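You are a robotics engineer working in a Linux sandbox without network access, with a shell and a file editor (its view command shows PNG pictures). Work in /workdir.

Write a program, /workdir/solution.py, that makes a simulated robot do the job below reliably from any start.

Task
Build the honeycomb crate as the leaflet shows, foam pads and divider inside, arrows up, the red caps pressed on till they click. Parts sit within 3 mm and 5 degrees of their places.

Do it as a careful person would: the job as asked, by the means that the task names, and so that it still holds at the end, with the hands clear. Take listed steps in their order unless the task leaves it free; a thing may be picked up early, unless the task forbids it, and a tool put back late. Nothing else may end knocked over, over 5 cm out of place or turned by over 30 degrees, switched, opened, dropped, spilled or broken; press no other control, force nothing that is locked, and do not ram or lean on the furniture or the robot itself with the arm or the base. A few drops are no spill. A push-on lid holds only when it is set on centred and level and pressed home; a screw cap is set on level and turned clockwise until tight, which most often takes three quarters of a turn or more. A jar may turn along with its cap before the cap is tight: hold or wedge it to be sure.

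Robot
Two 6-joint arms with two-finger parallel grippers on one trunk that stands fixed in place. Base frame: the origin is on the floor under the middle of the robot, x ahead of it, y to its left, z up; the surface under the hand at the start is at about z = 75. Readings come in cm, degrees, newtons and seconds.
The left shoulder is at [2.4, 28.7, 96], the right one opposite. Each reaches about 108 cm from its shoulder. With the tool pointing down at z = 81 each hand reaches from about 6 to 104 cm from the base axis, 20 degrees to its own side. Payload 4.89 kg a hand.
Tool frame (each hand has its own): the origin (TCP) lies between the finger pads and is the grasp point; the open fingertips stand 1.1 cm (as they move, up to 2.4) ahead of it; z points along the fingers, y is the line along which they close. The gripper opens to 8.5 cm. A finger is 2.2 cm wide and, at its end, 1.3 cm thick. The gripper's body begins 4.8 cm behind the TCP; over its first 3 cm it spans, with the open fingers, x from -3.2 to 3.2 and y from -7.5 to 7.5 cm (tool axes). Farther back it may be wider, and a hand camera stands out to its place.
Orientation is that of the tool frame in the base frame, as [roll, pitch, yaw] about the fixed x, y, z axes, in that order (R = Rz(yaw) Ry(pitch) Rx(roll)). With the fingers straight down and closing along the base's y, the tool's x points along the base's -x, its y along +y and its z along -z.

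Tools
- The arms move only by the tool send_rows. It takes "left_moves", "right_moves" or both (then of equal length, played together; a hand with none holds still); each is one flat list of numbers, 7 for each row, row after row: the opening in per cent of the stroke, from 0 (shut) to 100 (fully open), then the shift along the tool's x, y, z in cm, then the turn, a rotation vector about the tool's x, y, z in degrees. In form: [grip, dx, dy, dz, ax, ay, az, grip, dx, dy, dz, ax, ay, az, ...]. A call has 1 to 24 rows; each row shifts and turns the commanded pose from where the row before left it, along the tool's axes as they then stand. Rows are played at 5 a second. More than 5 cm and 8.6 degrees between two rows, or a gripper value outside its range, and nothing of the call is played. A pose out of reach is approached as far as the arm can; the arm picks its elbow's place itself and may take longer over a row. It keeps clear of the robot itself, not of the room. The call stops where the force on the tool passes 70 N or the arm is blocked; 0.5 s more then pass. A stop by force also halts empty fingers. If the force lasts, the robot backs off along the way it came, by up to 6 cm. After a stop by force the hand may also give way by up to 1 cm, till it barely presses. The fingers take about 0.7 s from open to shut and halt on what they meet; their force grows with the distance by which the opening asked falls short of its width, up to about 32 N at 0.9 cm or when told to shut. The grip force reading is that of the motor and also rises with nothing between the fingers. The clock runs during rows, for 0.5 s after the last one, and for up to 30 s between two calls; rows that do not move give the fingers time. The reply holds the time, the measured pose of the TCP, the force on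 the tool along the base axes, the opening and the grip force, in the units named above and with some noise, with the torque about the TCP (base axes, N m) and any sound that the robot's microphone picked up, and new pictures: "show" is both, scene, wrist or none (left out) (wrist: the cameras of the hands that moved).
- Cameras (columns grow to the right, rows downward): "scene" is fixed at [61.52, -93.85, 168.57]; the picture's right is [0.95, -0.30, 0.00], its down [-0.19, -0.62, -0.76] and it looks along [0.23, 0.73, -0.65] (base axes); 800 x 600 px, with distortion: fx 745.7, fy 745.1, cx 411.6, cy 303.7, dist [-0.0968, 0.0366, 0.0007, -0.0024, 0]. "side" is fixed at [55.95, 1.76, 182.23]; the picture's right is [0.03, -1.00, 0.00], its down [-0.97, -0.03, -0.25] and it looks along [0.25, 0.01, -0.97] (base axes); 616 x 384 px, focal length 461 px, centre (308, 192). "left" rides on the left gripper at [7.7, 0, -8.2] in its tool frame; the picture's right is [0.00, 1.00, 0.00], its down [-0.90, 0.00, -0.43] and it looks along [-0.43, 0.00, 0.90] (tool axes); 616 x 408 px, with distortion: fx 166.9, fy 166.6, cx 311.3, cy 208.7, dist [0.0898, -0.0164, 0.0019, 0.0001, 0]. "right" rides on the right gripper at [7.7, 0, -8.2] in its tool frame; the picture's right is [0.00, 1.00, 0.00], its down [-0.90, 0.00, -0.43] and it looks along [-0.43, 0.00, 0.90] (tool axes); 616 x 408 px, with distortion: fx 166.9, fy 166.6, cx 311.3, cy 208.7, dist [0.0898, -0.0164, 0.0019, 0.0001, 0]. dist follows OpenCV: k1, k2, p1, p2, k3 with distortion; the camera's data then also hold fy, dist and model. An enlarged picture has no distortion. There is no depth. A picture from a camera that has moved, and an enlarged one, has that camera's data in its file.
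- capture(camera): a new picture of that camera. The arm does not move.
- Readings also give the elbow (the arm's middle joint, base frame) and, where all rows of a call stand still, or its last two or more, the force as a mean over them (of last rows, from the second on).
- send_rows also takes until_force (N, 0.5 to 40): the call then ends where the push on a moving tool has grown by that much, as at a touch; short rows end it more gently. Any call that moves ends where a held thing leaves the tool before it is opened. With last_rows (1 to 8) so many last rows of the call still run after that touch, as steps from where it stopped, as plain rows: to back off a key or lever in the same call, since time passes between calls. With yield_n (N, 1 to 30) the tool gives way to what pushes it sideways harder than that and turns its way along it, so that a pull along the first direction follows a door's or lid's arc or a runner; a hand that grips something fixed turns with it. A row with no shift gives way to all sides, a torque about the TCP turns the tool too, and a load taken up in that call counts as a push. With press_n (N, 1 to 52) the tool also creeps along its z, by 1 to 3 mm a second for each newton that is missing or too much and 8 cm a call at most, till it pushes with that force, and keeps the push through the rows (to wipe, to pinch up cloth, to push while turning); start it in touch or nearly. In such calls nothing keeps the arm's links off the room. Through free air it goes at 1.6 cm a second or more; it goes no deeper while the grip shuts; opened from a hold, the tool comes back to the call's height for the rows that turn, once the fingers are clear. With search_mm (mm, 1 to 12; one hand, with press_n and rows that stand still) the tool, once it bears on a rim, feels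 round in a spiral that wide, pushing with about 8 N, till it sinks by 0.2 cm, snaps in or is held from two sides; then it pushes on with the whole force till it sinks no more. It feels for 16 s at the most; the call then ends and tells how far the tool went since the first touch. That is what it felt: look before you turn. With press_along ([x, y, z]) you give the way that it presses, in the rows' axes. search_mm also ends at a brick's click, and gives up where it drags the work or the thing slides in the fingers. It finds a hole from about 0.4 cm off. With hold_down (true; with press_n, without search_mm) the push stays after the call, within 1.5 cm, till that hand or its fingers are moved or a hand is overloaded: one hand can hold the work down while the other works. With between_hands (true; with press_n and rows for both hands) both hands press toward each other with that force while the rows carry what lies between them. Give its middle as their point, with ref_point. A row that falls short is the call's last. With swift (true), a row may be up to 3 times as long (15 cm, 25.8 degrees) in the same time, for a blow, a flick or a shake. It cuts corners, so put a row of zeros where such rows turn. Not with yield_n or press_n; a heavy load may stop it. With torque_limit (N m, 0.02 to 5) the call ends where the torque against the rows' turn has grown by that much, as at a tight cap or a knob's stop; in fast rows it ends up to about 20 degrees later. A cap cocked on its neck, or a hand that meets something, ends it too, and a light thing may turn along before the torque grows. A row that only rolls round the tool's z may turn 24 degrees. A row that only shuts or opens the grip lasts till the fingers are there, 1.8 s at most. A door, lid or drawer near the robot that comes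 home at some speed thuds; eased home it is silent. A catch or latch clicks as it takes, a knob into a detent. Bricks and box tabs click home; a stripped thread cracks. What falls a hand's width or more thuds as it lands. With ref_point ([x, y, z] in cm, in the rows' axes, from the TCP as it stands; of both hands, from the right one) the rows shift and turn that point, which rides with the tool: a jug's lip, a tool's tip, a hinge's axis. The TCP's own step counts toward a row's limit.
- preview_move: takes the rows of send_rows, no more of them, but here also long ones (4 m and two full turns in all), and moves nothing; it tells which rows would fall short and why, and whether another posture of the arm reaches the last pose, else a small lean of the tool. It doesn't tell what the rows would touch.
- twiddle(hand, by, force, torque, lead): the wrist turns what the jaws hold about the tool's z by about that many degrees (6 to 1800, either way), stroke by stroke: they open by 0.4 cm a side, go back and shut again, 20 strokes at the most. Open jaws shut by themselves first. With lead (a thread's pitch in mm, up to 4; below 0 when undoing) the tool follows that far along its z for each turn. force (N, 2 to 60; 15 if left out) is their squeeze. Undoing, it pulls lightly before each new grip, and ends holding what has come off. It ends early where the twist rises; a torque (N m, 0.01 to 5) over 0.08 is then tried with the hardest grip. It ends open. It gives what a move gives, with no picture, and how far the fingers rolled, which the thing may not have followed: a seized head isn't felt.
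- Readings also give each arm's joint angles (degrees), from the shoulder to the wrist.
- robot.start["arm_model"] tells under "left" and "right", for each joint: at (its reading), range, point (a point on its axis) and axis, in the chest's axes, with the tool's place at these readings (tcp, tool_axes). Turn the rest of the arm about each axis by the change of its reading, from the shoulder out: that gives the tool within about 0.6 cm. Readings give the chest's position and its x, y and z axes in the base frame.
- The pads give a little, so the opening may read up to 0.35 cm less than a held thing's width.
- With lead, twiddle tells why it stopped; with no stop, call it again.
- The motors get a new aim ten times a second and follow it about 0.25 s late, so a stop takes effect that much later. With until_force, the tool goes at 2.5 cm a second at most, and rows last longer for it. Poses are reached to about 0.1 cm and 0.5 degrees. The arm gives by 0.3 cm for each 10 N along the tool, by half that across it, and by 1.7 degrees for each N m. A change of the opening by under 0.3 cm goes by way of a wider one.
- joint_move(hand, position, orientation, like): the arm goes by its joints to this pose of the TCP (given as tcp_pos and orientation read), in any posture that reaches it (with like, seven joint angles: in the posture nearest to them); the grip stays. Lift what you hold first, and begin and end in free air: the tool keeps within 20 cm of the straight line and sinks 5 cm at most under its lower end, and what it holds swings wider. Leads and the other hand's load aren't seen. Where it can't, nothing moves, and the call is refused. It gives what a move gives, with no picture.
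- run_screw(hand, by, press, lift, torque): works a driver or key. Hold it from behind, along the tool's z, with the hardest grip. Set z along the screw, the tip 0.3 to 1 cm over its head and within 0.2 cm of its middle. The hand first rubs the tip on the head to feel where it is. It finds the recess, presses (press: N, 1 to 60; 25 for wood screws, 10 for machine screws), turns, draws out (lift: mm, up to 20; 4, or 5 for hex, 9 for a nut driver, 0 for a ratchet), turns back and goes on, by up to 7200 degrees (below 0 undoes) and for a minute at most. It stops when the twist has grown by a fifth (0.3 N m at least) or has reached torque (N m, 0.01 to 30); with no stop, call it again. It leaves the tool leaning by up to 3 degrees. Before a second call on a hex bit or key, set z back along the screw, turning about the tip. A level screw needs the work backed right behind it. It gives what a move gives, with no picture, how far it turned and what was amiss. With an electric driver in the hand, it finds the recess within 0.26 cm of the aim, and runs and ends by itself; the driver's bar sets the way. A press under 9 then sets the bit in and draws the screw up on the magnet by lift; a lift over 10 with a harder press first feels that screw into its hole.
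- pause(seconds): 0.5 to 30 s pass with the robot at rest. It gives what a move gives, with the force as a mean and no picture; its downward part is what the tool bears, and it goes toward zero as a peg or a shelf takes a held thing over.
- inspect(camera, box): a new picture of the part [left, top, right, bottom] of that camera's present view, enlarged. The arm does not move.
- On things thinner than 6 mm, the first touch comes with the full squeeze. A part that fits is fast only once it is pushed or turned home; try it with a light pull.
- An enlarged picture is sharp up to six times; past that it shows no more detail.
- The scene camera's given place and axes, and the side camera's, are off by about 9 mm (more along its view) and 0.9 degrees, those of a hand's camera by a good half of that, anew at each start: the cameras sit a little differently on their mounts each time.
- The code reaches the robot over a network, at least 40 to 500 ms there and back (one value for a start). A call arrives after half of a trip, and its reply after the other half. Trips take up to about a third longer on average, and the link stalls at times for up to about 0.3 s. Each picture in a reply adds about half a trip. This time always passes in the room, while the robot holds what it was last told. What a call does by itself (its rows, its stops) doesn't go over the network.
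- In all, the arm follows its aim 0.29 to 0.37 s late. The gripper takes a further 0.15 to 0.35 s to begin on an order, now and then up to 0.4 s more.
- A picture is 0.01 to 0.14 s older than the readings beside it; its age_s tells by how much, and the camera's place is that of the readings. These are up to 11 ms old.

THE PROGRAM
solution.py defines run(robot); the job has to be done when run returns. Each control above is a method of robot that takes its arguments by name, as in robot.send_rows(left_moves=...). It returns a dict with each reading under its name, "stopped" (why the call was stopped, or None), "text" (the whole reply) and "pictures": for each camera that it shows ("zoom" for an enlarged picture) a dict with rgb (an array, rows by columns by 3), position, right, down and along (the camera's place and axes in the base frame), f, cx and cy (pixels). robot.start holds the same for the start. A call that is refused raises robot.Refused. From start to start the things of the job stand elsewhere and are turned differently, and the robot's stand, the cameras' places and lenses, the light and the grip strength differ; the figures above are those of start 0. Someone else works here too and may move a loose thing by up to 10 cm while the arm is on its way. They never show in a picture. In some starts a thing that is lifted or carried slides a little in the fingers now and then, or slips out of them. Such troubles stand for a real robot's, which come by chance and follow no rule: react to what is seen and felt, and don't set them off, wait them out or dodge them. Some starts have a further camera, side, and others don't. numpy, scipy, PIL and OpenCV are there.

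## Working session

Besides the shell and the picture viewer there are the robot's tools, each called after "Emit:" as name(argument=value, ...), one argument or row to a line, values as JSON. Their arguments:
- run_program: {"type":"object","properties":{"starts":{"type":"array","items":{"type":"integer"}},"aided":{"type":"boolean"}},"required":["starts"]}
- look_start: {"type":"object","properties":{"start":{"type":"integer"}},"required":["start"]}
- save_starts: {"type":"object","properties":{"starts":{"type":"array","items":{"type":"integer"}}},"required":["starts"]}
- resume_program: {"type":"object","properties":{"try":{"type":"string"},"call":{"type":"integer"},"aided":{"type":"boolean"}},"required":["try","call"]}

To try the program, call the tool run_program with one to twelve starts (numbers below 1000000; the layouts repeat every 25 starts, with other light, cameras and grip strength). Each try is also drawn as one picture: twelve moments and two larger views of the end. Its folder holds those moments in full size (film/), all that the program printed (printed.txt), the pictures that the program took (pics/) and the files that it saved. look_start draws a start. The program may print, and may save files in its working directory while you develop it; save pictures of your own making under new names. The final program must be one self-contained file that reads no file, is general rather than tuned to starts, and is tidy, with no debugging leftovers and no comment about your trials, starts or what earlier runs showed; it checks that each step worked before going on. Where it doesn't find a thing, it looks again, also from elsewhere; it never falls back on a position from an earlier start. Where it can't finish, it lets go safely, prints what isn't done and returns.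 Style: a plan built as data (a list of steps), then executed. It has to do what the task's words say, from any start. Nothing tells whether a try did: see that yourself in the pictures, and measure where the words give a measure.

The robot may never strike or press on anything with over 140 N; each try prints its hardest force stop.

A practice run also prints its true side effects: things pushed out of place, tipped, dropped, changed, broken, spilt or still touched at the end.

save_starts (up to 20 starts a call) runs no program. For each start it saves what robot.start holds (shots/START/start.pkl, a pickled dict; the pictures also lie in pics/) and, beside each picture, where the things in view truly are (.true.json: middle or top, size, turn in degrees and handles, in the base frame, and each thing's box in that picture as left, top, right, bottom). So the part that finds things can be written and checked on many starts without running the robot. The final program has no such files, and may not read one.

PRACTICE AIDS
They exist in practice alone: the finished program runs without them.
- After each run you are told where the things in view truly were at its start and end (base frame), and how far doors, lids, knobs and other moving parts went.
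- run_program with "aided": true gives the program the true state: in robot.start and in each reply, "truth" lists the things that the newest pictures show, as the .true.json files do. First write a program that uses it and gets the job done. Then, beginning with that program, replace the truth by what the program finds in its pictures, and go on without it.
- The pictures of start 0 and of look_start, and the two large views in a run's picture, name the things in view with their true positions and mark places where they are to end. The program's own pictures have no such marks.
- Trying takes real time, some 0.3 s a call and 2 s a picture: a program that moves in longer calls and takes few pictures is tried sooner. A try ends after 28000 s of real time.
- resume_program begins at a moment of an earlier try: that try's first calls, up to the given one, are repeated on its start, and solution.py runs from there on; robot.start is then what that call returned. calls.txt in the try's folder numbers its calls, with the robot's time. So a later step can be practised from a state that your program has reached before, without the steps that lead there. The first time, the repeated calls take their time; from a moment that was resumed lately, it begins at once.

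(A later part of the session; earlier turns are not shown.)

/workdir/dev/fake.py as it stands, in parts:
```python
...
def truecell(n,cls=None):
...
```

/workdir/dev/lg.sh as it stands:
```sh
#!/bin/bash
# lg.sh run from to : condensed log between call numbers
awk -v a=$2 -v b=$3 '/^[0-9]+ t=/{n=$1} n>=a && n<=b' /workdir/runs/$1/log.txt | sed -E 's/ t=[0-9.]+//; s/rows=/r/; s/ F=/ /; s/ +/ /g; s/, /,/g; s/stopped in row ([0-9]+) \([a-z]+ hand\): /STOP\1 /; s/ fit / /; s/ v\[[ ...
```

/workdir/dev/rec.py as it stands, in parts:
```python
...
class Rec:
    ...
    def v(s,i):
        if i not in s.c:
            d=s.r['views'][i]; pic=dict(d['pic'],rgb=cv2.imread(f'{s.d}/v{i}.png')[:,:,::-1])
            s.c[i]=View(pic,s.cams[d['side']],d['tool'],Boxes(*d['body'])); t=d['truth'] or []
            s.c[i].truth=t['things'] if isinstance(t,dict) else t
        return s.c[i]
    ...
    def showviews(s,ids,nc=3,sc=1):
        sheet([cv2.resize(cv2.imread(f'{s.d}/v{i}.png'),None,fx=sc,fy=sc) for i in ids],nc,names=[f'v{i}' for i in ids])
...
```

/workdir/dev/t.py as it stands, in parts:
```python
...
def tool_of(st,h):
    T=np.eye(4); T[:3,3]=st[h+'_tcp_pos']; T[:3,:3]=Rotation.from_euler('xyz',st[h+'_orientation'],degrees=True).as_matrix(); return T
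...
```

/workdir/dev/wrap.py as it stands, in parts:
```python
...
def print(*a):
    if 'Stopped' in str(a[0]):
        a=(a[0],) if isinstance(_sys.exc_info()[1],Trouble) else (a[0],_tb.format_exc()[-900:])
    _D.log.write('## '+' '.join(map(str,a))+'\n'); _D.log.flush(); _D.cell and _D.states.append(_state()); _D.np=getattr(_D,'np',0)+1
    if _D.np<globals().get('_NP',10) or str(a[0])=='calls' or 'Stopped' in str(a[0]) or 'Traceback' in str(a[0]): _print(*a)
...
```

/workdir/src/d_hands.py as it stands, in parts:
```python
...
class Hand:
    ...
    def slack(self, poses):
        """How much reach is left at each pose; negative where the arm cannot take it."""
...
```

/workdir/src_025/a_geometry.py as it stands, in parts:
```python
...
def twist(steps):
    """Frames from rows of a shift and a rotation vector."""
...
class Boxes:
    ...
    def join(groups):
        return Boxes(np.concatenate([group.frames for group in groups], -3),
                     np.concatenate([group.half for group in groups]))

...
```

```bash
cd /workdir; dev/lg.sh 026_start30 326 345 150; echo; dev/lg.sh 026_start30 346 420 150 | grep -v "^[0-9]* [LR] r[0-9]* \[" | grep -v "pad\|post\|base\|divider" | cut -c1-130
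```

```text
326 R r1 6 [79.6,-27.52,85.32] [179.7,-9.9,89.9] w=1.97 [ 0.6 -0.8 -0.2] 
327 R r1 [79.61,-27.52,85.37] [179.8,-9.9,89.9] w=0.99 [ 0.3 -0.1 2. ] 
328 R r6 20 [79.56,-27.51,88.23] [179.7,-9.9,89.9] w=0.99 [ 0. 0.5 -0.6] 
329 R r17 [80.29,0.16,106.86] [179.6,-10.1,90.7] w=0.99 [ 0.5 0. -0.4] 
330 R r11 10 [82.53,1.07,102.26] [179.5,-10.2,90.7] w=0.99 [ 0.3 -0.4 -1.2] 
 fit203 base [75.17 4.04 80.31 0. 0. 90.17] e=0.96 c=0.88 
 fit204 long wall [82.68 4.06 92.64 -0.63 -0.25 90.53] e=0.97 c=0.81 err [ 0.02 -0.07 -0.08] tilt 0.7/0
 fit205 long wall [82.68 4.06 92.64 -0.63 -0.25 90.54] e=0.97 c=0.81 err [ 0.03 -0.07 -0.08] tilt 0.7/0
 fit206 long wall [82.68 4.06 92.64 -0.63 -0.25 90.53] e=0.97 c=0.81 err [ 0.03 -0.07 -0.08] tilt 0.7/0
 hold long wall True 0.17 0.2 
333 R r4 6 [82.38,1.18,100.74] [179.8,-7.9,90.6] w=0.99 [-0.7 -1.1 -0.4] 
334 R r1 6 [82.25,1.09,100.74] [179.8,-7.9,90.6] w=0.99 [-0.1 0.5 1.6] 
335 R r2 6 [82.32,1.03,100.16] [179.9,-8.4,90.7] w=0.99 [-0.4 -1.5 2.8] 
336 R r2 6 [82.35,1.61,100.08] [179.8,-8.6,90.6] w=0.99 [ 0.2 -1.2 4. ] 
337 R r2 6 [82.29,1.51,99.24] [179.6,-8.4,90.6] w=0.99 [-0.1 -3.6 6.6] 
338 R r3 12 [82.3,1.18,98.22] [179.5,-10.5,90.9] w=0.99 [-0.3 -2.5 4.3] 
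339 R r6 12 [82.4,1.04,95.19] [179.5,-10.6,90.7] w=0.99 [ 0.2 -3.1 3.8] 
340 R r6 12 [82.36,1.19,92.33] [179.5,-10.5,90.6] w=0.99 [-0.5 -4.6 6.2] 
341 R r6 12 [82.44,0.9,91.89] [179.3,-10.2,90.7] w=0.99 [-0.3 -2.1 2. ] STOP5 the force on the tool changed by as much as was asked; the commanded pos
342 R r1 [82.48,0.97,91.81] [179.3,-10.2,90.6] w=1.99 [-0.3 -0.1 -1. ] 
343 R r10 10 [82.44,0.96,96.82] [179.3,-10.2,90.6] w=1.99 [-0.7 0. 0.4] 
 fit207 long wall [82.65 4.83 80.31 0. 0. 87.92] e=0.34 c=0.88 err [ 0.25 0.13 -4.62] tilt 0.0/37
 fit208 long wall [83.28 3.97 80.15 -3.75 -1.97 88.14] e=0.46 c=0.89 err [ 0.55 -0.89 -4.79] tilt 4.2/37
 fit209 long wall [83.24 4.71 81.43 -3.83 -2.64 88.25] e=0.48 c=0.88 err [ 0.5 -0.21 -3.52] tilt 4.7/37
## the long wall is not where it was L; trying again

 fit210 long wall [81.62 4.98 82.26 2.59 -2.18 90.03] e=0.41 c=0.88 err [-0.56 0.09 -2.67] tilt 3.4/37
 fit211 long wall [83.78 5.61 81.15 -5.1 -6.34 87.63] e=0.38 c=0.89 err [ 0.91 0.38 -3.83] tilt 8.1/37
 fit212 discover long wall [ 82.22 7.61 86.04 5.46 37.2 -87.05] e=0.81 c=0.95 err [ 0. -0. -0.02] tilt 37.5/38
 fit213 discover long wall [ 82.22 7.61 86.04 5.47 37.2 -87.05] e=0.81 c=0.95 err [ 0. -0. -0.02] tilt 37.5/38
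 fit214 discover long wall [84.75 2.89 75.81 0. 0. 89.96] e=0.42 c=0.93 err [ 2.35 -1.81 -9.12] tilt 0.0/37
 fit215 long wall [ 82.21 7.66 86.04 5.46 37.2 -87.15] e=0.94 c=0.82 err [-0.01 0.05 -0.02] tilt 37.5/38
 fit216 long wall [ 82.22 7.67 85.94 5.21 37.1 -87.18] e=0.93 c=0.86 err [ 0.02 0.06 -0.1 ] tilt 37.4/38
 fit217 long wall [ 82.22 7.64 86.02 5.43 37.2 -87.2 ] e=0.94 c=0.83 err [-0.01 0.02 -0.04] tilt 37.5/38
364 L r3 10 [76.64,6.66,101.85] [179.8,24.1,59.8] w=8.51 [-0.3 0. -0.1] 
368 L r3 10 [72.99,7.93,101.52] [-179.7,-0.4,-60.0] w=8.51 [ 0.5 -0.2 -0.2] 
383 L r7 10 [81.67,13.96,98.63] [179.7,24.4,100.0] w=8.51 [-0.1 0.3 -0.2] 
387 L r13 10 [81.74,14.86,98.66] [-179.6,24.0,-99.7] w=8.51 [-0.2 0.1 -0.6] 
391 L r3 10 [76.64,6.57,101.82] [-179.9,24.0,60.1] w=8.51 [-0.1 0.7 0.1] 
395 L r3 10 [72.95,7.83,101.6] [179.9,-0.2,-59.8] w=8.51 [-0.2 0.2 -0.6] 
401 L r13 10 [81.86,15.44,97.73] [179.8,-0.1,-89.9] w=0.0 [0. 0.3 0.1] 
402 L r4 6 [81.84,15.58,96.27] [179.8,-0.1,-89.9] w=0.0 [-0.4 0.1 -0.4] 
403 L r5 25 [81.92,15.54,95.39] [-179.5,-0.4,-89.9] w=0.0 [ 1. -0.4 21.5] 
## #403 L [81.92,15.54,95.39] [ 1. -0.4 21.5] []
404 L r2 20 [81.89,15.53,95.4] [-178.9,-0.6,-89.9] w=0.0 [ 1.6 -1.9 12.5] 
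405 L r7 10 [81.77,15.57,98.08] [-178.9,-0.6,-89.9] w=0.0 [-0.1 0.2 0.1] 
409 L r10 10 [81.02,2.48,100.39] [-175.5,17.0,-88.9] w=2.03 [ 0. -0.2 -0.6] 
 fit249 long wall [ 82.44 8.68 86.02 5.43 37.2 -87.91] e=0.93 c=0.80 err [ 0.08 1.07 -0.04] tilt 37.5/38
 fit250 long wall [ 82.45 8.84 86.02 5.43 37.2 -87.91] e=0.93 c=0.80 err [ 0.08 1.23 -0.04] tilt 37.5/38
 fit251 long wall [ 82.43 8.9 86.19 5.44 37.2 -87.88] e=0.93 c=0.80 err [0.07 1.29 0.13] tilt 37.5/38
411 L r3 6 [81.29,3.51,100.55] [-175.6,17.0,-89.9] w=2.03 [ 0.2 -0.2 -0.2] 
412 L r13 6 [81.71,3.65,94.25] [-175.5,17.0,-89.8] w=2.03 [ 0.3 -1.2 0.5] 
413 L r1 6 [81.81,3.6,93.9] [-175.6,17.0,-89.9] w=2.03 [-0.2 -0.7 0.7] 
414 L r1 6 [81.7,3.64,94.02] [-175.5,17.0,-89.8] w=2.03 [ 0.3 -0.3 0.6] 
416 L r8 20 [81.67,3.73,98.02] [-175.6,17.0,-89.8] w=0.99 [ 0.2 -0.2 -0.2] 
418 L r13 10 [82.3,4.82,102.12] [179.9,-20.0,-89.8] w=0.99 [0.3 0. 0. ] 
 fit253 long wall [ 82.39 3.4 93.41 -0.02 -0.09 -91.45] e=0.78 c=0.91 err [0.09 0.31 0.08] tilt 0.1/1
 fit254 long wall [ 82.28 3.15 93.46 -0.13 0.53 -90.4 ] e=0.93 c=0.88 err [-0.01 -0. 0.14] tilt 0.5/1
 fit255 long wall [ 82.27 3.15 93.46 -0.13 0.53 -90.4 ] e=0.93 c=0.88 err [-0.01 -0. 0.14] tilt 0.5/1
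 hold long wall True 1.15 0.8 SLID
```

```bash
cd /workdir; dev/lg.sh 026_start35 335 372 150 | grep -v "pad\|post\|base\|divider" | cut -c1-130
```

```text
335 R r6 20 [79.52,-26.07,88.36] [179.9,-10.0,89.8] w=0.99 [-0.3 -0.5 -0.6] 
336 R r17 [80.57,1.26,106.64] [179.9,-10.0,89.8] w=0.99 [0.8 0.5 0. ] 
337 R r10 10 [82.27,2.31,102.37] [180.0,-10.0,89.8] w=0.99 [ 0.5 -0.1 0.6] 
 fit191 long wall [82.28 3.91 92.65 0. -0.29 89.86] e=0.94 c=0.77 err [-0.02 -0.02 -0.17] tilt 0.3/0
 fit192 long wall [82.28 3.91 92.65 0.01 -0.29 89.86] e=0.94 c=0.77 err [-0.02 -0.02 -0.17] tilt 0.3/0
 fit193 long wall [82.28 3.91 92.65 0. -0.29 89.86] e=0.94 c=0.77 err [-0.02 -0.02 -0.17] tilt 0.3/0
 hold long wall True 0.18 0.3 
340 R r4 6 [82.18,2.56,100.69] [179.9,-7.5,89.8] w=0.99 [ 0.3 0.8 -1.2] 
341 R r2 6 [82.22,2.63,100.08] [179.9,-7.5,89.8] w=0.99 [-0.8 -0.1 -0.1] 
342 R r1 6 [82.25,3.1,100.0] [179.8,-7.5,89.8] w=0.99 [ 0. -0.6 -1. ] 
343 R r2 6 [82.04,3.04,99.45] [179.7,-7.1,89.8] w=0.99 [0.2 1.5 4.7] 
344 R r3 12 [82.11,2.59,98.7] [179.6,-8.9,89.8] w=0.99 [0.7 4. 9.7] 
345 R r7 12 [82.31,2.63,95.77] [179.8,-9.6,90.0] w=0.99 [-0.1 2.6 0.4] STOP7 the force on the tool changed by as much as was asked
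346 R r1 [82.3,2.49,95.65] [179.8,-9.5,89.5] w=1.95 [-0.1 0. -0.7] 
347 R r10 10 [82.27,2.55,100.66] [179.7,-9.5,89.5] w=1.95 [0.7 0.2 0.2] 
 fit194 long wall [82.25 4.68 80.3 0. 0. 89.55] e=0.42 c=0.93 err [-0.05 0.88 -5.93] tilt 0.0/26
 fit195 long wall [82.36 4.32 80.2 -0.66 -0.29 89.5 ] e=0.51 c=0.86 err [-0. 0.5 -6.02] tilt 0.7/26
 fit196 long wall [82.15 4.26 85.76 0.17 1.54 89.12] e=0.47 c=0.79 err [-0.13 0.6 -0.47] tilt 1.5/26
## the long wall is not where it was L; trying again
350 R r22 [55.4,-15.46,112.66] [-180.0,35.0,-135.3] w=8.51 [ 0.2 -0.3 0. ] 
351 L r15 [83.15,4.2,100.1] [-180.0,11.8,160.4] w=8.56 [-1.4 0.1 0.6] 
353 L r11 [77.64,0.11,104.87] [179.9,24.2,-139.7] w=8.56 [-0.5 1.1 0.2] 
355 L r6 [82.93,4.42,99.98] [179.9,12.1,-159.9] w=8.56 [-0.2 -0.3 0.2] 
357 L r12 [74.15,10.94,103.16] [179.9,36.1,140.4] w=8.56 [ 0.5 -0.1 1. ] 
 fit197 long wall [82.63 2.76 85.32 0.45 6.06 97.3 ] e=0.42 c=0.80 err [ 0.3 -0.51 -0.93] tilt 6.1/26
 fit198 long wall [83. 5.25 80.93 -3.58 -7.35 88.25] e=0.30 c=0.96 err [ 0.37 0.82 -5.35] tilt 8.2/26
 fit199 discover long wall [ 82.31 1.71 86.67 0.61 -25.87 -90.6 ] e=0.97 c=0.97 err [-0.02 0.08 -0.05] tilt 25.9/26
 fit200 discover long wall [ 82.31 1.71 86.67 0.61 -25.87 -90.6 ] e=0.97 c=0.97 err [-0.02 0.08 -0.05] tilt 25.9/26
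 fit201 discover long wall [ 88.22 6.24 75.8 0. 0. 102.67] e=0.25 c=0.96 err [ 5.92 2.44 -10.43] tilt 0.0/26
359 L r24 [79.39,8.3,104.51] [-176.0,1.7,-72.9] w=8.56 [ 0.2 -0.6 -0.2] 
360 L r2 [79.91,8.1,104.65] [-179.9,0.2,-59.4] w=8.56 [0.2 0.4 0.2] 
362 L r24 [82.55,3.59,105.15] [-174.2,5.6,159.8] w=8.56 [ 0.1 0. -0.6] 
363 L r6 [83.31,2.29,105.29] [-180.0,11.9,120.3] w=8.56 [-0.1 0.5 0. ] 
365 L r17 [81.35,3.16,105.48] [179.9,24.2,-139.8] w=8.56 [-0.6 -0.9 0. ] 
 fit202 long wall [ 82.3 1.71 86.67 0.61 -25.87 -90.68] e=0.95 c=0.97 err [-0.03 0.08 -0.05] tilt 25.9/26
 fit203 long wall [ 82.3 1.67 86.66 0.64 -26.17 -90.75] e=0.96 c=0.97 err [-0.02 0.07 -0.07] tilt 26.2/26
 fit204 long wall [ 82.3 1.71 86.67 0.61 -25.87 -90.68] e=0.95 c=0.97 err [-0.03 0.08 -0.06] tilt 25.9/26
367 L r24 [78.49,8.68,106.79] [179.8,23.9,79.8] w=8.56 [ 0.6 0. -0.1] 
368 L r3 [78.07,9.47,106.95] [179.7,23.7,60.3] w=8.56 [-0.2 0. -0.1] 
370 L r17 [79.15,2.66,101.44] [179.7,0.3,160.5] w=8.56 [-0.2 -0.1 0.1] 
372 L r22 [74.72,4.7,102.04] [-179.8,12.1,-59.7] w=8.56 [-0.1 -0.5 0.6] 
```

```bash
cd /workdir; cat > /tmp/w1.py <<'E'
exec(open('/workdir/dev/rec.py').read())
for run,calls in (('026_start30',(331,332,344,345)),('026_start35',(338,339,348,349))):
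    R=Rec(run); ids=[i for i,v in enumerate(R.r['views']) if v['call'] in calls]
    for i in ids:
        print(run,i,[(t['name'][-4:],t['centre'],t['yaw'],t['tilt']) for t in R.v(i).truth if t['name'] in('corner post','long wall') and t['centre'][0]>80 and t['centre'][1]>-10])
    if run.endswith('30'): R.showviews(ids,2)
E
python3 /tmp/w1.py
cat > /tmp/w2.py <<'E'
import re,glob,sys
for f in sorted(glob.glob('/workdir/runs/02[56]_*/log.txt')):
    L=open(f).read().split('\n')
    for i,l in enumerate(L):
        if l.startswith('   hold') and 'wall' in l:
            out=[]
            for m in L[i+1:i+14]:
                g=re.match(r'\d+ t=\S+ \w+ rows=(\d+) (\d*) p=\[(.*?)\] o=\[(.*?)\] w=(\S+) F=\[(.*?)\]',m)
                if not g or float(g[5])>1.5: break
                F=[float(x) for x in g[6].split()]; out.append(f"{'|' if g[2]=='12' else ''}{F[2]:.0f}")
            print(f[-19:-8],l[8:13],' '.join(out))
E
python3 /tmp/w2.py | column -c 200
```

```text
026_start30 99 [('post', [82.0, -6.0, 86.6], 90.0, 0), ('post', [81.9, 13.9, 86.6], -178.0, 0), ('wall', [82.6, 4.1, 97.7], -89.0, 0)]
026_start30 100 [('post', [82.0, -6.0, 86.6], 90.0, 0), ('post', [81.9, 13.9, 86.6], -178.0, 0), ('wall', [82.5, 4.1, 97.7], -89.0, 0)]
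026_start30 101 [('post', [82.0, -6.2, 86.7], 90.0, 4), ('post', [81.8, 14.5, 86.9], -180.0, 5), ('wall', [82.4, 4.7, 89.9], -89.0, 37)]
026_start30 102 [('post', [82.0, -6.2, 86.7], 90.0, 4), ('post', [81.8, 14.5, 86.9], -180.0, 5), ('wall', [82.4, 4.7, 89.9], -89.0, 37)]
026_start35 92 [('post', [81.8, 14.0, 86.6], -180.0, 0), ('post', [81.8, -5.9, 86.6], 89.0, 0), ('wall', [82.3, 3.9, 97.8], -90.0, 0)]
026_start35 93 [('post', [81.8, 14.0, 86.6], -180.0, 0), ('post', [81.8, -5.9, 86.6], 89.0, 0), ('wall', [82.3, 3.9, 97.8], -90.0, 0)]
026_start35 94 [('post', [81.8, 14.2, 86.7], 180.0, 3), ('post', [81.7, -6.4, 86.8], 90.0, 3), ('wall', [82.3, 3.8, 91.2], -91.0, 26)]
026_start35 95 [('post', [81.8, 14.2, 86.7], 180.0, 3), ('post', [81.7, -6.4, 86.8], 90.0, 3), ('wall', [82.3, 3.8, 91.2], -91.0, 26)]bash: column: command not found
Exception ignored on flushing sys.stdout:
BrokenPipeError: [Errno 32] Broken pipe
```

View /tmp/m2.png

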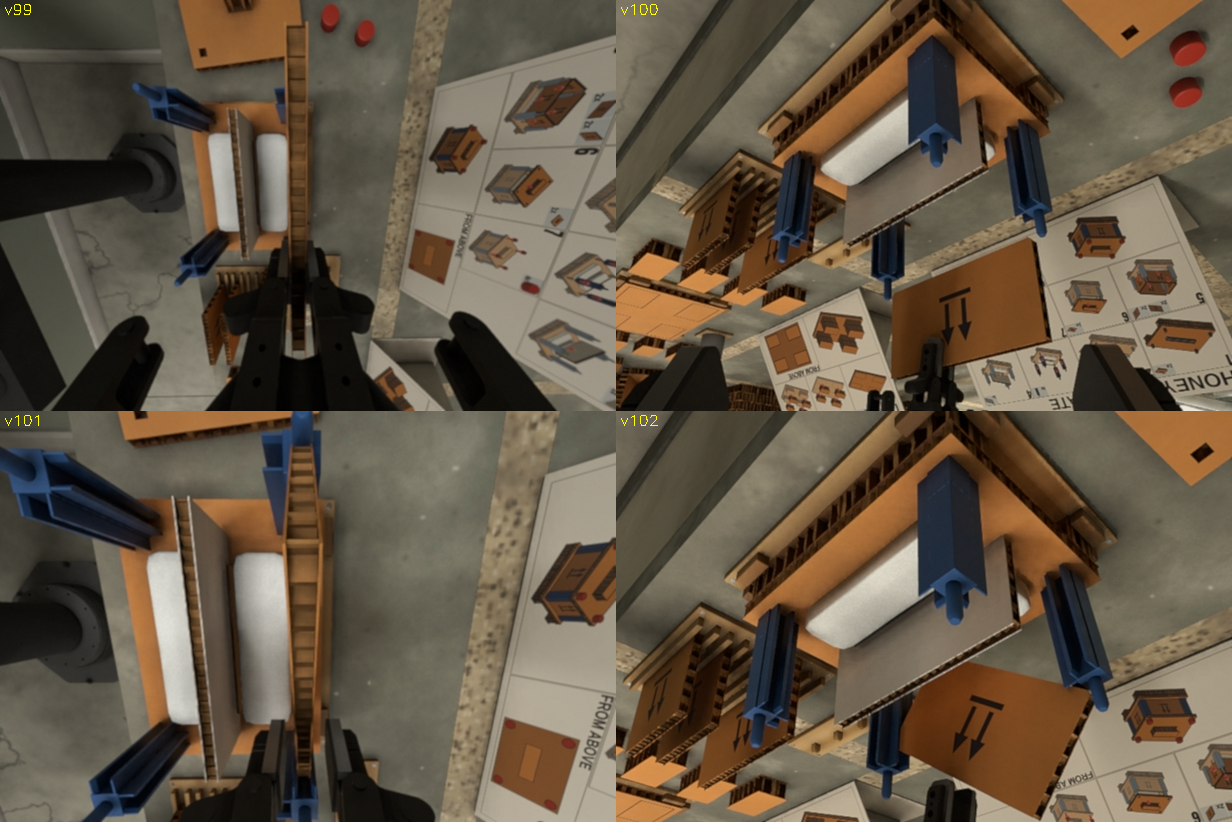

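```bash
cd /workdir; python3 /tmp/w2.py | awk '{printf "%-62s", $0; if (NR%3==0) print ""}'; echo; dev/lg.sh 026_start38 424 470 150 | grep -v "pad\|post\|base\|divider" | cut -c1-130
```

```text
025_start25 long  -1 0 -0 -0 -1 -0 0                          025_start25 long  0 0 -0 -0 0 -0 -0 1                         025_start25 long  -0 -2 1 -0 |0 |-1 |0 |7                     
025_start25 long  -0 -0 -0 -1 1 |0 |-1 |0 |7                  025_start25 short 1 1 -0 1 -0 -0 -0                           025_start25 short 0 -0 -1 -0 |0 |1 |0 |5                      
025_start25 short -0 0 -0 1 |-1 |-0 |-0 |6                    025_start27 long  0 0 0 0 |-0 |-0 |0 |6                       025_start27 long  0 -1 -1 -1 -1 |1 |-1 |0 |9                  
025_start27 short 1 -0 -0 0 1 -0 -0 0 |-0 |1 |-0 |8           025_start27 short 0 -0 -0 -0 -1 |0 |-0 |0 |8                  025_start29 long  0 0 -0 0 |-0 |-0 |-0 |2                     
025_start29 long  -0 -0 -1 0 -0 |-1 |0 |-0 |6                 025_start29 short -0 0 0 -1 0 |-0 |0 |0 |7                    025_start29 short 0 -0 -0 -0 -0 |0 |0 |0 |6                   
025_start30 long  -1 -0 -0 -1 |0 |0 |0 |1                     025_start30 long  -0 -0 0 1 |-0 |-0 |0 |9                     025_start30 short 0 -1 0 0 |0 |0 |-0 |9                       
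025_start30 short 0 0 -0 -1 -1 |0 |-0 |1 |8                   025_start31 long  -1 0 0 0 |-0 |1 |-0 |6                      025_start31 long  -0 -1 0 -1 -2 -0 |0 |-1 |-0 |10             
025_start31 short -0 0 -0 -0 0 |-0 |-0 |1 |8                  025_start31 short 0 -1 0 0 0 |0 |-0 |0 |8                     025_start32 long  -1 -0 -1 -0 0 |0 |-1 |0 |4                  
025_start32 long  -1 -1 -0 0 -0 |-0 |-0 |1 |7                 025_start32 short 0 0 -1 0 1 1 |-0 |-1 |-0 |6                 025_start32 short 0 0 -0 -0 |2 |3                             
025_start32 short -0 -0 0 1 -1 -0 -0                          025_start32 short 1 -0 0 1 -1 0 0 -0                          025_start32 short 1 0 0 -0 1 |2 |3                            
025_start34 long  0 -0 -0 0 -1 |-1 |-1 |0 |3                  025_start34 long  -0 0 0 -0 0 |0 |0 |-0 |3                    025_start34 short 1 1 1 -0 -1 |0 |-0 |-0 |6                   
025_start34 short -1 0 0 0 -0 -1 0                            025_start34 short 0 1 0 2 -0 |-1 |1                           025_start34 short -0 0 1 -0 -0 |0 |1 |1 |4                    
025_start35 long  -0 -0 4 6 0 0 -2 0                          025_start35 long  -0 -0 -0 0 |0 |-0 |0 |4                     025_start35 long  -0 -0 0 -1 0 |0 |-0 |-1 |8                  
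025_start35 short -0 -1 -0 0 -1 |-1 |-1 |-0 |5                025_start35 short 0 -0 0 0 -0 0 -1 -1                         025_start35 short -0 -0 0 -0 -0 |0 |1 |1 |0                   
026_start27 long  -0 -0 -0 -0 -0 |-0 |-0 |-0 |6               026_start27 long  0 -0 -1 -1 1 |0 |1 |2 |9                    026_start27 short -0 -0 0 -1 0 |-1 |-0 |0 |8                  
026_start27 short 0 0 0 0 -1 0 1 1                            026_start27 short -0 1 0 0 |0 |-1 |-1 |9                      026_start30 long  -0 2 3 4 7 |4 |4 |6 |2                      
026_start30 long  -0 -0 -1 -1 -0 |-0 |0 |-1 |10               026_start30 long  0 -0 -1 -0 |-1 |0 |0 |6                     026_start30 short -0 -0 -0 -0 |0 |0 |-0 |6                    
026_start30 short -1 0 -0 0 |-1 |-1 |0 |7                     026_start34 long  -0 0 -1 0 -0 |-0 |-1 |-0 |4                 026_start34 long  -0 -0 -0 -1 |-1 |0 |-1 |8                   
026_start34 short -0 1 -0 -0 -1 0 |0 |-1 |0 |7                026_start34 short -0 -0 -0 -0 -0 |0 |0 |-1 |8                 026_start35 long  -1 -0 -1 5 |10 |0                           
026_start35 long  0 0 0 1 -1 |-0 |0 |-0 |7                    026_start35 long  0 -1 -1 -0 0 -1 -0 -0                       026_start35 long  -0 -0 -0 0 0 1 |-0                          
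026_start35 short -0 -0 -0 -0 -1 |0 |1 |-0 |4                 026_start36 long  -1 0 0 0 0 |0 |1 |0 |6                      026_start36 long  -0 -0 0 -1 -0 -0 |-1 |-0 |0 |11             
026_start36 short 0 -1 -1 -1 -0 |-0 |-0 |0 |7                 026_start36 short -0 -0 -0 -0 -1 -0 |1 |1 |-1 |5              026_start38 long  -2 1 -0 -0 -1 |-0 |-0 |-0 |3                
026_start38 long  -0 1 -1 0 0 |-0 |-1 |0 |6                   026_start38 short 0 0 1 -0 0 -1 0                             026_start38 short -1 0 -1 -1 1 -0 -1 -0                       
026_start38 short -0 1 1 0 0 2 1 -0 -0 -0                     026_start38 short 0 -0 -0 -0 0 1 -1                           026_start38 short -0 0 -0 -0 |11                              
026_start38 short 0 0 0 1 -0 |-0 |-1 |-0 |9                   026_start38 short -0 1 -0 0 -0 |-0 |0 |-0 |9                  026_start39 long  -0 0 -1 -0 -0 -0 |-1 |0 |-0 |5              
026_start39 long  -0 0 -1 0 0 |-0 |0 |0 |8                    026_start39 short -0 0 2 -1 |-0 |0 |-0 |5                     026_start39 short -0 1 1 0 -0 |-1 |1 |0 |6                    
026_start41 long  0 -0 4 -0 0 |-1 |-0 |0 |7                   026_start41 long  -0 1 -0 -1 0 |0 |2 |0 |3                    026_start41 short 0 0 0 -0 -1 0 |0 |-0 |0 |8                  
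026_start41 short -1 -0 1 0 |-0 |-0 |0 |7                     026_start42 long  -1 -1 -0 1 1 -1 0 -0                        026_start42 long  -0 0 -0 1 -0 |-1 |-0 |0 |6                  
026_start42 long  -0 1 2 -0 0 -0 0                            026_start42 long  -0 0 -1 0 0 0 -0 |-0 |1 |-0 |4              026_start42 short 0 -0 0 -0 -0 |-0 |0 |-0 |5                  
026_start42 short -0 0 -0 1 -0 -0 1 |0 |1 |-0 |7              
426 R r4 6 [73.14,14.75,100.8] [-179.7,1.9,180.0] w=0.97 [ 0. -0.2 0.1] 
427 R r2 6 [73.29,14.65,100.07] [-179.7,1.8,180.0] w=0.97 [0. 0.2 0.2] 
428 R r1 6 [73.7,14.7,100.04] [-179.7,1.9,180.0] w=0.97 [-0.3 0.5 1.3] 
429 R r2 6 [73.68,14.75,99.95] [-179.8,2.0,-180.0] w=0.97 [-0.2 -1.2 -0.2] STOP2 the force on the tool changed by as much as was a
430 R r6 20 [73.47,14.55,101.25] [-179.9,2.1,-180.0] w=0.97 [-0.4 0. 0.3] 
431 R r4 [71.34,13.26,107.0] [179.7,4.8,-179.6] w=0.97 [-0.5 0.2 -1. ] 
432 R r11 10 [72.97,14.73,102.49] [179.6,4.8,-179.6] w=0.97 [0.4 1.1 0.3] 
 fit255 short wall [75.42 14.8 92.86 0.38 -1.71 0.33] e=0.91 c=0.87 err [ 0.08 -0.04 -0.06] tilt 1.7/2
 fit256 short wall [75.44 14.79 92.86 0.35 -1.77 0.32] e=0.90 c=0.87 err [ 0.08 -0.04 -0.07] tilt 1.8/2
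 fit257 short wall [75.42 14.8 92.86 0.38 -1.71 0.34] e=0.91 c=0.87 err [ 0.08 -0.04 -0.06] tilt 1.7/2
 hold short wall True 0.23 1.6 
435 R r4 6 [73.11,14.61,101.09] [179.8,1.1,-179.6] w=0.97 [-0.6 0.5 -0.6] 
436 R r1 6 [73.01,14.55,100.69] [179.8,1.1,-179.6] w=0.97 [ 0.4 -1.4 0. ] 
437 R r2 6 [73.17,14.66,100.08] [179.8,1.1,-179.6] w=0.97 [-1.1 -0.2 -1.1] 
438 R r2 6 [73.62,14.6,100.14] [179.7,1.2,-179.6] w=0.97 [ 0.3 -0.3 -0.8] 
439 R r2 6 [73.71,14.66,99.89] [179.7,1.2,-179.6] w=0.97 [-1. 0.2 0.7] STOP2 the force on the tool changed by as much as was asked
440 R r6 20 [73.58,14.58,100.34] [179.7,1.2,-179.6] w=0.97 [ 0.9 -1. -0.2] 
441 R r5 [71.48,13.22,106.83] [179.7,2.8,179.9] w=0.97 [-0.8 -0.3 -0.7] 
442 R r10 10 [73.05,14.7,102.57] [179.6,2.9,180.0] w=0.97 [ 0. -0.5 -0.3] 
 fit259 short wall [75.21 14.72 92.93 0.29 -0.21 -0.27] e=0.89 c=0.87 err [ 0.09 -0.01 -0.09] tilt 0.4/0
 fit260 short wall [75.2 14.72 92.94 0.3 -0.23 -0.24] e=0.91 c=0.87 err [ 0.08 -0. -0.09] tilt 0.4/0
 fit261 short wall [75.21 14.72 92.94 0.3 -0.23 -0.26] e=0.89 c=0.87 err [ 0.09 -0.01 -0.09] tilt 0.4/0
 hold short wall True 0.07 0.5 
445 R r4 6 [73.03,14.63,101.66] [179.4,1.4,180.0] w=0.97 [ 0. 0.4 -0.4] 
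446 R r2 6 [72.91,14.52,100.69] [179.5,1.4,180.0] w=0.97 [-0.8 0.3 0.7] 
447 R r1 6 [72.96,14.67,100.84] [179.4,1.4,180.0] w=0.97 [-0.3 -1.1 0.7] 
448 R r1 6 [72.96,14.69,100.65] [179.5,1.4,180.0] w=0.97 [-0.8 -0.2 0.4] 
449 R r2 6 [73.35,14.63,100.05] [179.5,1.4,180.0] w=0.97 [-0.6 -0.1 0.5] 
450 R r2 6 [73.97,14.68,100.03] [179.3,1.6,-180.0] w=0.97 [0.5 0.3 1.6] 
451 R r2 6 [73.99,14.71,99.87] [179.5,1.8,180.0] w=0.97 [-2. 0.4 1.2] STOP2 the force on the tool changed by as much as was asked;
452 R r6 20 [73.91,14.62,100.29] [179.6,1.9,180.0] w=0.97 [-0.3 -0.2 -0.3] 
453 R r5 [71.44,13.17,106.97] [179.8,2.5,-179.6] w=0.97 [ 0.3 -0.4 -0.1] 
454 R r11 10 [73.04,14.85,102.34] [179.7,2.6,-179.5] w=0.97 [ 1. -0.7 -0.3] 
 fit263 short wall [75.53 14.9 92.86 0.3 -2.51 0.36] e=0.92 c=0.93 err [ 0.11 -0.03 -0.07] tilt 2.5/3
 fit264 short wall [75.53 14.9 92.86 0.3 -2.51 0.36] e=0.92 c=0.93 err [ 0.11 -0.03 -0.07] tilt 2.5/3
 fit265 short wall [75.53 14.9 92.86 0.3 -2.51 0.36] e=0.92 c=0.93 err [ 0.11 -0.03 -0.07] tilt 2.5/3
 hold short wall True 0.43 2.6 
457 R r4 6 [73.04,14.84,102.35] [179.7,2.6,-179.5] w=0.97 [0.2 1. 0.4] 
458 R r4 6 [72.56,14.65,100.43] [179.8,2.5,-179.5] w=0.97 [-1.1 -0.1 -0.1] 
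459 R r1 6 [72.48,14.64,100.51] [179.8,2.5,-179.5] w=0.97 [ 0.2 0. -0.3] 
460 R r3 6 [73.4,14.61,100.13] [179.8,2.5,-179.5] w=0.97 [ 0.6 -0.5 -0.1] 
461 R r1 6 [73.59,14.7,99.95] [179.8,2.5,-179.5] w=0.97 [-0.3 -0.4 0.1] 
462 R r2 6 [73.83,14.73,99.51] [179.8,3.0,-179.6] w=0.97 [-1.9 -0.8 0.6] STOP2 the force on the tool changed by as much as was ask
463 R r6 20 [73.72,14.51,101.77] [179.4,2.6,-179.6] w=0.97 [-0.1 -0.8 -0.6] 
## there is no free way for the R hand; trying again
464 R r6 20 [73.63,14.37,102.77] [179.2,3.1,-179.6] w=0.97 [ 0.9 -0.2 0. ] 
465 R r18 [79.2,-26.38,104.27] [-179.7,0.1,-90.2] w=0.97 [-0.4 0.2 0.6] 
466 R r24 10 [79.76,-26.79,92.49] [-179.8,0.5,-90.2] w=0.97 [ 0.5 0. -0.3] 
467 R r6 10 [79.66,-26.83,89.6] [-179.8,0.5,-90.2] w=0.97 [ 0.3 0.2 -0.1] 
 fit266 short wall [ 79.65 -24.58 80.1 -0.23 -0.7 89.86] e=0.90 c=0.94 err [-0.07 0.16 -0.03] tilt 0.7/1
 fit267 short wall [ 79.62 -24.58 80.12 -0.09 0.02 90.17] e=0.94 c=0.94 err [-0.09 0.22 -0. ] tilt 0.1/1
 fit268 short wall [ 79.62 -24.58 80.12 -0.09 0.02 90.17] e=0.94 c=0.94 err [-0.09 0.22 -0. ] tilt 0.1/1
 hold short wall True 0.18 0.7 
470 R r5 6 [79.7,-26.71,87.25] [-179.4,0.7,-90.7] w=0.97 [ 0. 0.7 -0.1] 
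```

```bash
cd /workdir; cat > /tmp/s1.py <<'E'
exec(open('/workdir/dev/rec.py').read())
c=truecell(0); H={h.side:h for h in c.hands}; rows=[]
for d in sorted(glob.glob('/workdir/runs/02[56]_*')):
    R=Rec(d.split('/')[-1]); n=int(d.split('start')[1])
    prev=None
    for k,(kw,out) in enumerate(R.r['moves']):
        h='left' if 'left_moves' in kw else 'right'
        if prev and not out['stopped']:
            T=tool_of(prev,h)
            for r in np.reshape(kw[h+'_moves'],(-1,7)): T=T@twist(r[1:])
            P=tool_of(out,h); e=P[:3,3]-T[:3,3]
            L=np.abs(np.reshape(kw[h+'_moves'],(-1,7))[:,1:4]).sum()
            if 'until_force' in kw and 0<L<8: rows.append((H[h].slack(T[None])[0],np.linalg.norm(e),n,k,h=='left',*T[:3,3]))
        prev=out
rows=np.array(rows)
for a,b in zip([-9,0,.5,1,1.5,2,3,4,6,9],[0,.5,1,1.5,2,3,4,6,9,99]):
    r=rows[(rows[:,0]>=a)&(rows[:,0]<b)]
    if len(r): print(a,b,len(r),np.percentile(r[:,1],[50,90,99,100]))
print(rows[rows[:,1]>.5].round(1))
E
python3 /tmp/s1.py; grep -o "stand[^.]*\." runs/026_start38/calls.txt | head -2; ls shots
```

```text
-9 0 61 [0.095 0.78  2.566 2.583]
0 0.5 105 [0.087 0.133 0.251 0.412]
0.5 1 191 [0.1   0.198 0.347 0.604]
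1 1.5 116 [0.085 0.155 0.425 0.511]
1.5 2 121 [0.083 0.169 0.533 0.573]
2 3 367 [0.093 0.269 0.501 0.604]
3 4 233 [0.095 0.309 0.53  0.875]
4 6 320 [0.091 0.325 0.603 1.477]
6 9 1028 [0.098 0.38  0.563 1.216]
9 99 2070 [0.09  0.245 0.561 1.404]
[[  7.3   0.5  25.  377.    1.   67.8  -6.5  98.3]
 [  6.8   0.5  27.  144.    0.   68.1  13.9  88.6]
 [  7.    0.5  27.  213.    0.   75.3   4.1  89.8]
 [  8.9   0.5  27.  417.    1.   68.   -6.5  98. ]
 [ 15.5   0.6  27.  445.    0.   68.   -6.5  93.9]
 [ 15.3   0.6  27.  447.    0.   68.1  -6.6  98.6]
 [ 17.    0.6  27.  481.    0.   67.9  -6.3  94.1]
 [ 15.8   0.6  27.  483.    0.   67.9  -6.4  98.1]
 [ 17.    0.5  27.  500.    0.   68.   -6.4  93.9]
 [ 16.    0.7  27.  502.    0.   68.   -6.5  98. ]
 [  9.7   1.4  27.  507.    1.   67.9  -6.6  94.7]
 [  9.    0.6  27.  508.    1.   68.   -6.8  96.7]
 [  7.9   0.7  27.  509.    1.   68.1  -6.7  99.3]
 [ 17.    0.5  27.  520.    0.   67.9  -6.3  94. ]
 [ 15.7   0.5  27.  522.    0.   68.   -6.4  98.1]
 [  9.5   1.4  27.  548.    1.   68.1  -6.5  94.7]
 [  8.8   0.6  27.  549.    1.   68.1  -6.7  96.7]
 [  7.9   0.9  27.  550.    1.   68.1  -6.7  99.2]
 [ 17.    0.5  27.  566.    0.   68.   -6.4  94. ]
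 [ 16.9   0.5  27.  586.    0.   68.   -6.3  94. ]
 [ 15.6   0.6  27.  588.    0.   68.   -6.3  98.1]
 [  9.6   1.4  27.  595.    1.   68.   -6.5  94.7]
 [  9.2   0.6  27.  596.    1.   68.   -6.6  96.7]
 [  8.2   0.7  27.  597.    1.   68.   -6.5  99.3]
 [ 17.    0.6  27.  610.    0.   68.   -6.4  94. ]
 [ 15.6   0.7  27.  612.    0.   68.   -6.5  98.2]
 [ 16.9   0.7  27.  631.    0.   68.   -6.4  93.9]
 [ 15.2   0.6  27.  633.    0.   68.   -6.4  98.4]
 [ 10.1   0.6  27.  654.    1.   68.   -6.5  94. ]
 [  8.7   0.6  27.  656.    1.   68.   -6.6  98.1]
 [ 17.1   0.6  27.  676.    0.   68.   -6.4  94. ]
 [ 15.8   0.6  27.  678.    0.   68.   -6.5  98.1]
 [  4.7   1.5  29.  229.    1.   82.3   4.2  91.2]
 [  4.6   0.6  29.  230.    1.   82.4   4.2  93.2]
 [  3.9   0.8  29.  231.    1.   82.3   4.2  95.5]
 [ 10.1   0.6  29.  392.    1.   68.   -6.4  93.8]
 [  8.7   0.6  29.  394.    1.   68.   -6.4  98.4]
 [  5.8   0.6  31.   53.    1.   79.3   3.9  86.9]
 [  7.    0.5  31.  219.    0.   75.2   4.   89.3]
 [ 17.4   0.5  31.  365.    1.   68.1  14.3  98. ]
 [ 10.1   0.6  31.  401.    1.   68.   -6.6  94. ]
 [  8.5   0.6  31.  403.    1.   68.   -6.6  98.5]
 [  2.8   0.5  31.  416.    1.   81.9  -6.7  94.1]
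 [  1.8   0.6  31.  418.    1.   81.8  -6.8  98.6]
 [  2.    0.5  32.  608.    1.   82.2  -6.5  98.1]
 [  4.7   1.4  34.  244.    1.   82.3   4.1  91.2]
 [  4.5   0.6  34.  245.    1.   82.4   4.1  93.2]
 [  3.8   0.9  34.  246.    1.   82.4   4.1  95.5]
 [  4.9   1.1  34.  276.    0.   82.3  -6.4  94.2]
 [  5.    0.6  34.  277.    0.   82.4  -6.3  95.9]
 [  4.5   0.6  34.  278.    0.   82.3  -6.4  98.5]
 [  2.7   0.5  27.  269.    0.   73.   14.7  94.9]
 [  1.8   0.5  27.  392.    1.   82.1  -6.6  94.2]
 [  0.7   0.6  27.  394.    1.   82.2  -6.7  98.2]
 [  8.4   1.2  30.  279.    1.   81.8  15.5  94.2]
 [  8.4   0.6  30.  280.    1.   81.9  15.5  96. ]
 [  7.9   0.6  30.  281.    1.   81.8  15.5  98.7]
 [  6.3   0.5  30.  412.    1.   82.3  14.7  97.9]
 [  1.1   0.5  30.  442.    1.   81.9  -6.5  98.1]
 [ 10.1   0.5  34.  377.    1.   67.9  -6.5  93.9]
 [  8.7   0.5  34.  379.    1.   68.   -6.6  97.9]
 [  3.8   0.5  34.  398.    1.   81.9  -6.5  94.1]
 [  2.5   0.6  34.  400.    1.   81.9  -6.5  98.6]
 [ 17.2   0.6  35.  193.    0.   68.4  -6.4  88.9]
 [ 15.7   0.6  36.   69.    1.   70.2   4.   87. ]
 [  6.1   0.6  36.  215.    0.   75.2   4.3  93.3]
 [ -1.5   1.7  38.  310.    0.   73.7  14.7 102.9]
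 [ -1.6   2.6  38.  318.    0.   73.7  14.7 102.9]
 [ -1.2   0.9  38.  321.    0.   73.3  14.7 100.8]
 [ -1.5   2.6  38.  328.    0.   74.   14.7 102.9]
 [ -2.2   1.7  38.  331.    0.   73.4  14.7 100.7]
 [ -0.9   0.8  38.  337.    0.   73.8  14.7 102.5]
 [ -1.7   2.   38.  338.    0.   73.7  14.5 104.8]
 [ 15.1   0.6  38.  348.    0.   79.5 -26.6  90.4]
 [  3.7   0.5  38.  385.    0.   72.7  14.7  94.8]
 [  2.6   0.5  38.  498.    1.   81.9  -6.3  98.1]
 [  8.8   0.5  39.  365.    1.   68.   -6.7  97.9]
 [ -0.4   0.7  40.  138.    1.   90.8  26.3  82.5]
 [  7.    0.5  41.  203.    0.   75.2   3.9  89.3]
 [  6.3   0.5  41.  205.    0.   75.2   3.8  93.3]
 [ 17.3   0.6  42.  379.    1.   67.9  14.6  98. ]
 [  9.6   0.6  42.  410.    1.   67.8  -6.4  97.9]]
0
1
10
11
12
13
14
15
16
17
18
19
2
20
21
22
23
24
3
4
5
6
7
8
9
```

```bash
cd /workdir; cat > /tmp/w2.py <<'E'
import re,glob,sys,collections
D=collections.defaultdict(list)
for f in sorted(glob.glob('/workdir/runs/'+sys.argv[1]+'_*/log.txt')):
    L=open(f).read().split('\n'); step=0
    for i,l in enumerate(L):
        if l.startswith('== '): step=int(l.split()[1])
        if l.startswith('   hold') and step!=4:
            out=[]
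            for m in L[i+1:i+24]:
                g=re.match(r'\d+ t=\S+ \w+ rows=(\d+) (\d*) p=\[(.*?)\] o=\[(.*?)\] w=(\S+) F=\[(.*?)\](.*)',m)
                if not g or not g[2]: break
                F=[float(x) for x in g[6].split()]
                out.append(f"{'|' if g[2] in('12','18','5') else '^' if g[2]=='20' else ''}{abs(round(F[2])) if F[2]>1.5 else '.'}{'s' if 'stopped' in g[7] else ''}{'c' if 'snap' in g[7] else ''}")
            D[l.split()[1]].append(''.join(out))
for k in sys.argv[2:]: print(k,' '.join(D[k]))
E
python3 /tmp/w2.py '02[56]' cap lid post divider pad
```

```text
cap ..|8c ..|6c ..|7c ..|6c ...|9c ...|8c ....|10c 2.s ..s^. ...s^. ...s^. ..|11 ...s^. ..s^. .2s^. .2s^. ..|10 ..|11 ..|10 ..|10 ....|10 ..|11 ....|11 ..|13 ...|10 ...|12 ..|10c ...|8c ..|11c ..|7c ..|7c ..|9c ..|8c ...|8c ...s ....s ...s ...s ...s ...s ....s ..2s ..2s ...s ...s .....s ...s ....s ...s ...s ..2s ...s ...s ...s ....s ..|10c ...|7c ...|10c ..|8c .....|10c ..|7c  ..|7c ...|8c ...|9c ...|6c ...|6c ..|9c ...|8c ..|6c ......|8c ..|8c ..|9c ..|8c ..|8c ..|8c .....|8c ....|11c ..s^. ...|9c ...|11c ...|6c .....|8c ...|6c ...|12c ....|6c ...|10c ...|8c ..|9c ...|8c ...|10c ...|6c ..|6c ...|7c ...|9c ...|6c ..|11c ..|6c ..|9c .....|6c
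lid ..|.|4 ...|.|8 ...|.|6 ..|.|7 .....|.|10 ...|.|5 ...|.|8 ...|.|6 ..|.|9 ...|.|8 ...|.|7 ...|.|7 ...|.|8 ...|.|7 ...|.|8
post ...|.|8 ..|.|5 ...|.|7 ...|.|8 ....|.|8 ...|.|8 .....|.|8 ..|.|7 ...|.|7 ...|.|8 ..|.|7 ...|.|6 ..|.|8 ..|.|6 ..|.|7 ..|.|7 ...|.|5 ...|.|5 ....|.|11 .....|.|4 ...|.|7 ..|.|8 ..|.|6 ....|.|5 ...|.|9 ...|.|6 ..|2|8 ...|.|6 ...|.|5 ....|.|6 ..|.|7 ...|.|8 ....|.|7 ..|.|6 ...|.|7 ...|.|6 ..|.|9 ..|.|6 ..|.|6 ...|.|7 ...|.|6 ...|.|6 ...|.|6 ....|.|7 ..|.|8 .....|.|5 ...|.|10 ...s^. ..|.|9 ...|.|7 ...|.|6 ....|.|9 ..|.|9 ...|.|8 ..|.|5 ..s^. ....s^. ..s^. ...s^. ...|.|.s ....|2|6 ...|.|7 ...|.|5 ....|.|9 ..|.|8 ..|.|8 ..|.|6 ..|.|10 ...|.|9 ..|.|7 ....|.|6 ...|.|11 ...|.|7
divider ...|7 ...|9 ..|8 ...|3 ..|4 ...|7 ....|10 ..|6 ....|4 ..|.s^. ...|10 ...|3 ...|8  ....|5 ..|6 ...|6 ....|8 ....s^. ..|.s ..|2 ...|4 ...|5  .2|5 ..|5    .4|.s^. ..5|.s^. ..|2 ...s^. 23..2.s^. .s.s.s^.   ..s^. .2s^. .2s^. ...s^. ..s^. .2|.s ...|7 ...|5 ...|.s ...|6 ..|4 ..|. ..|10 ...|6 ..|4 ....|9 ...|7
pad ... ..|6 ....... ..|6 .... .... .. .. .....|8 ..... ... .... ... .... ... .... .... .... .. .. ... ... .... ....... ..... .....|10 .... ... ... ..... ... ...... .... ...... ...|9
```

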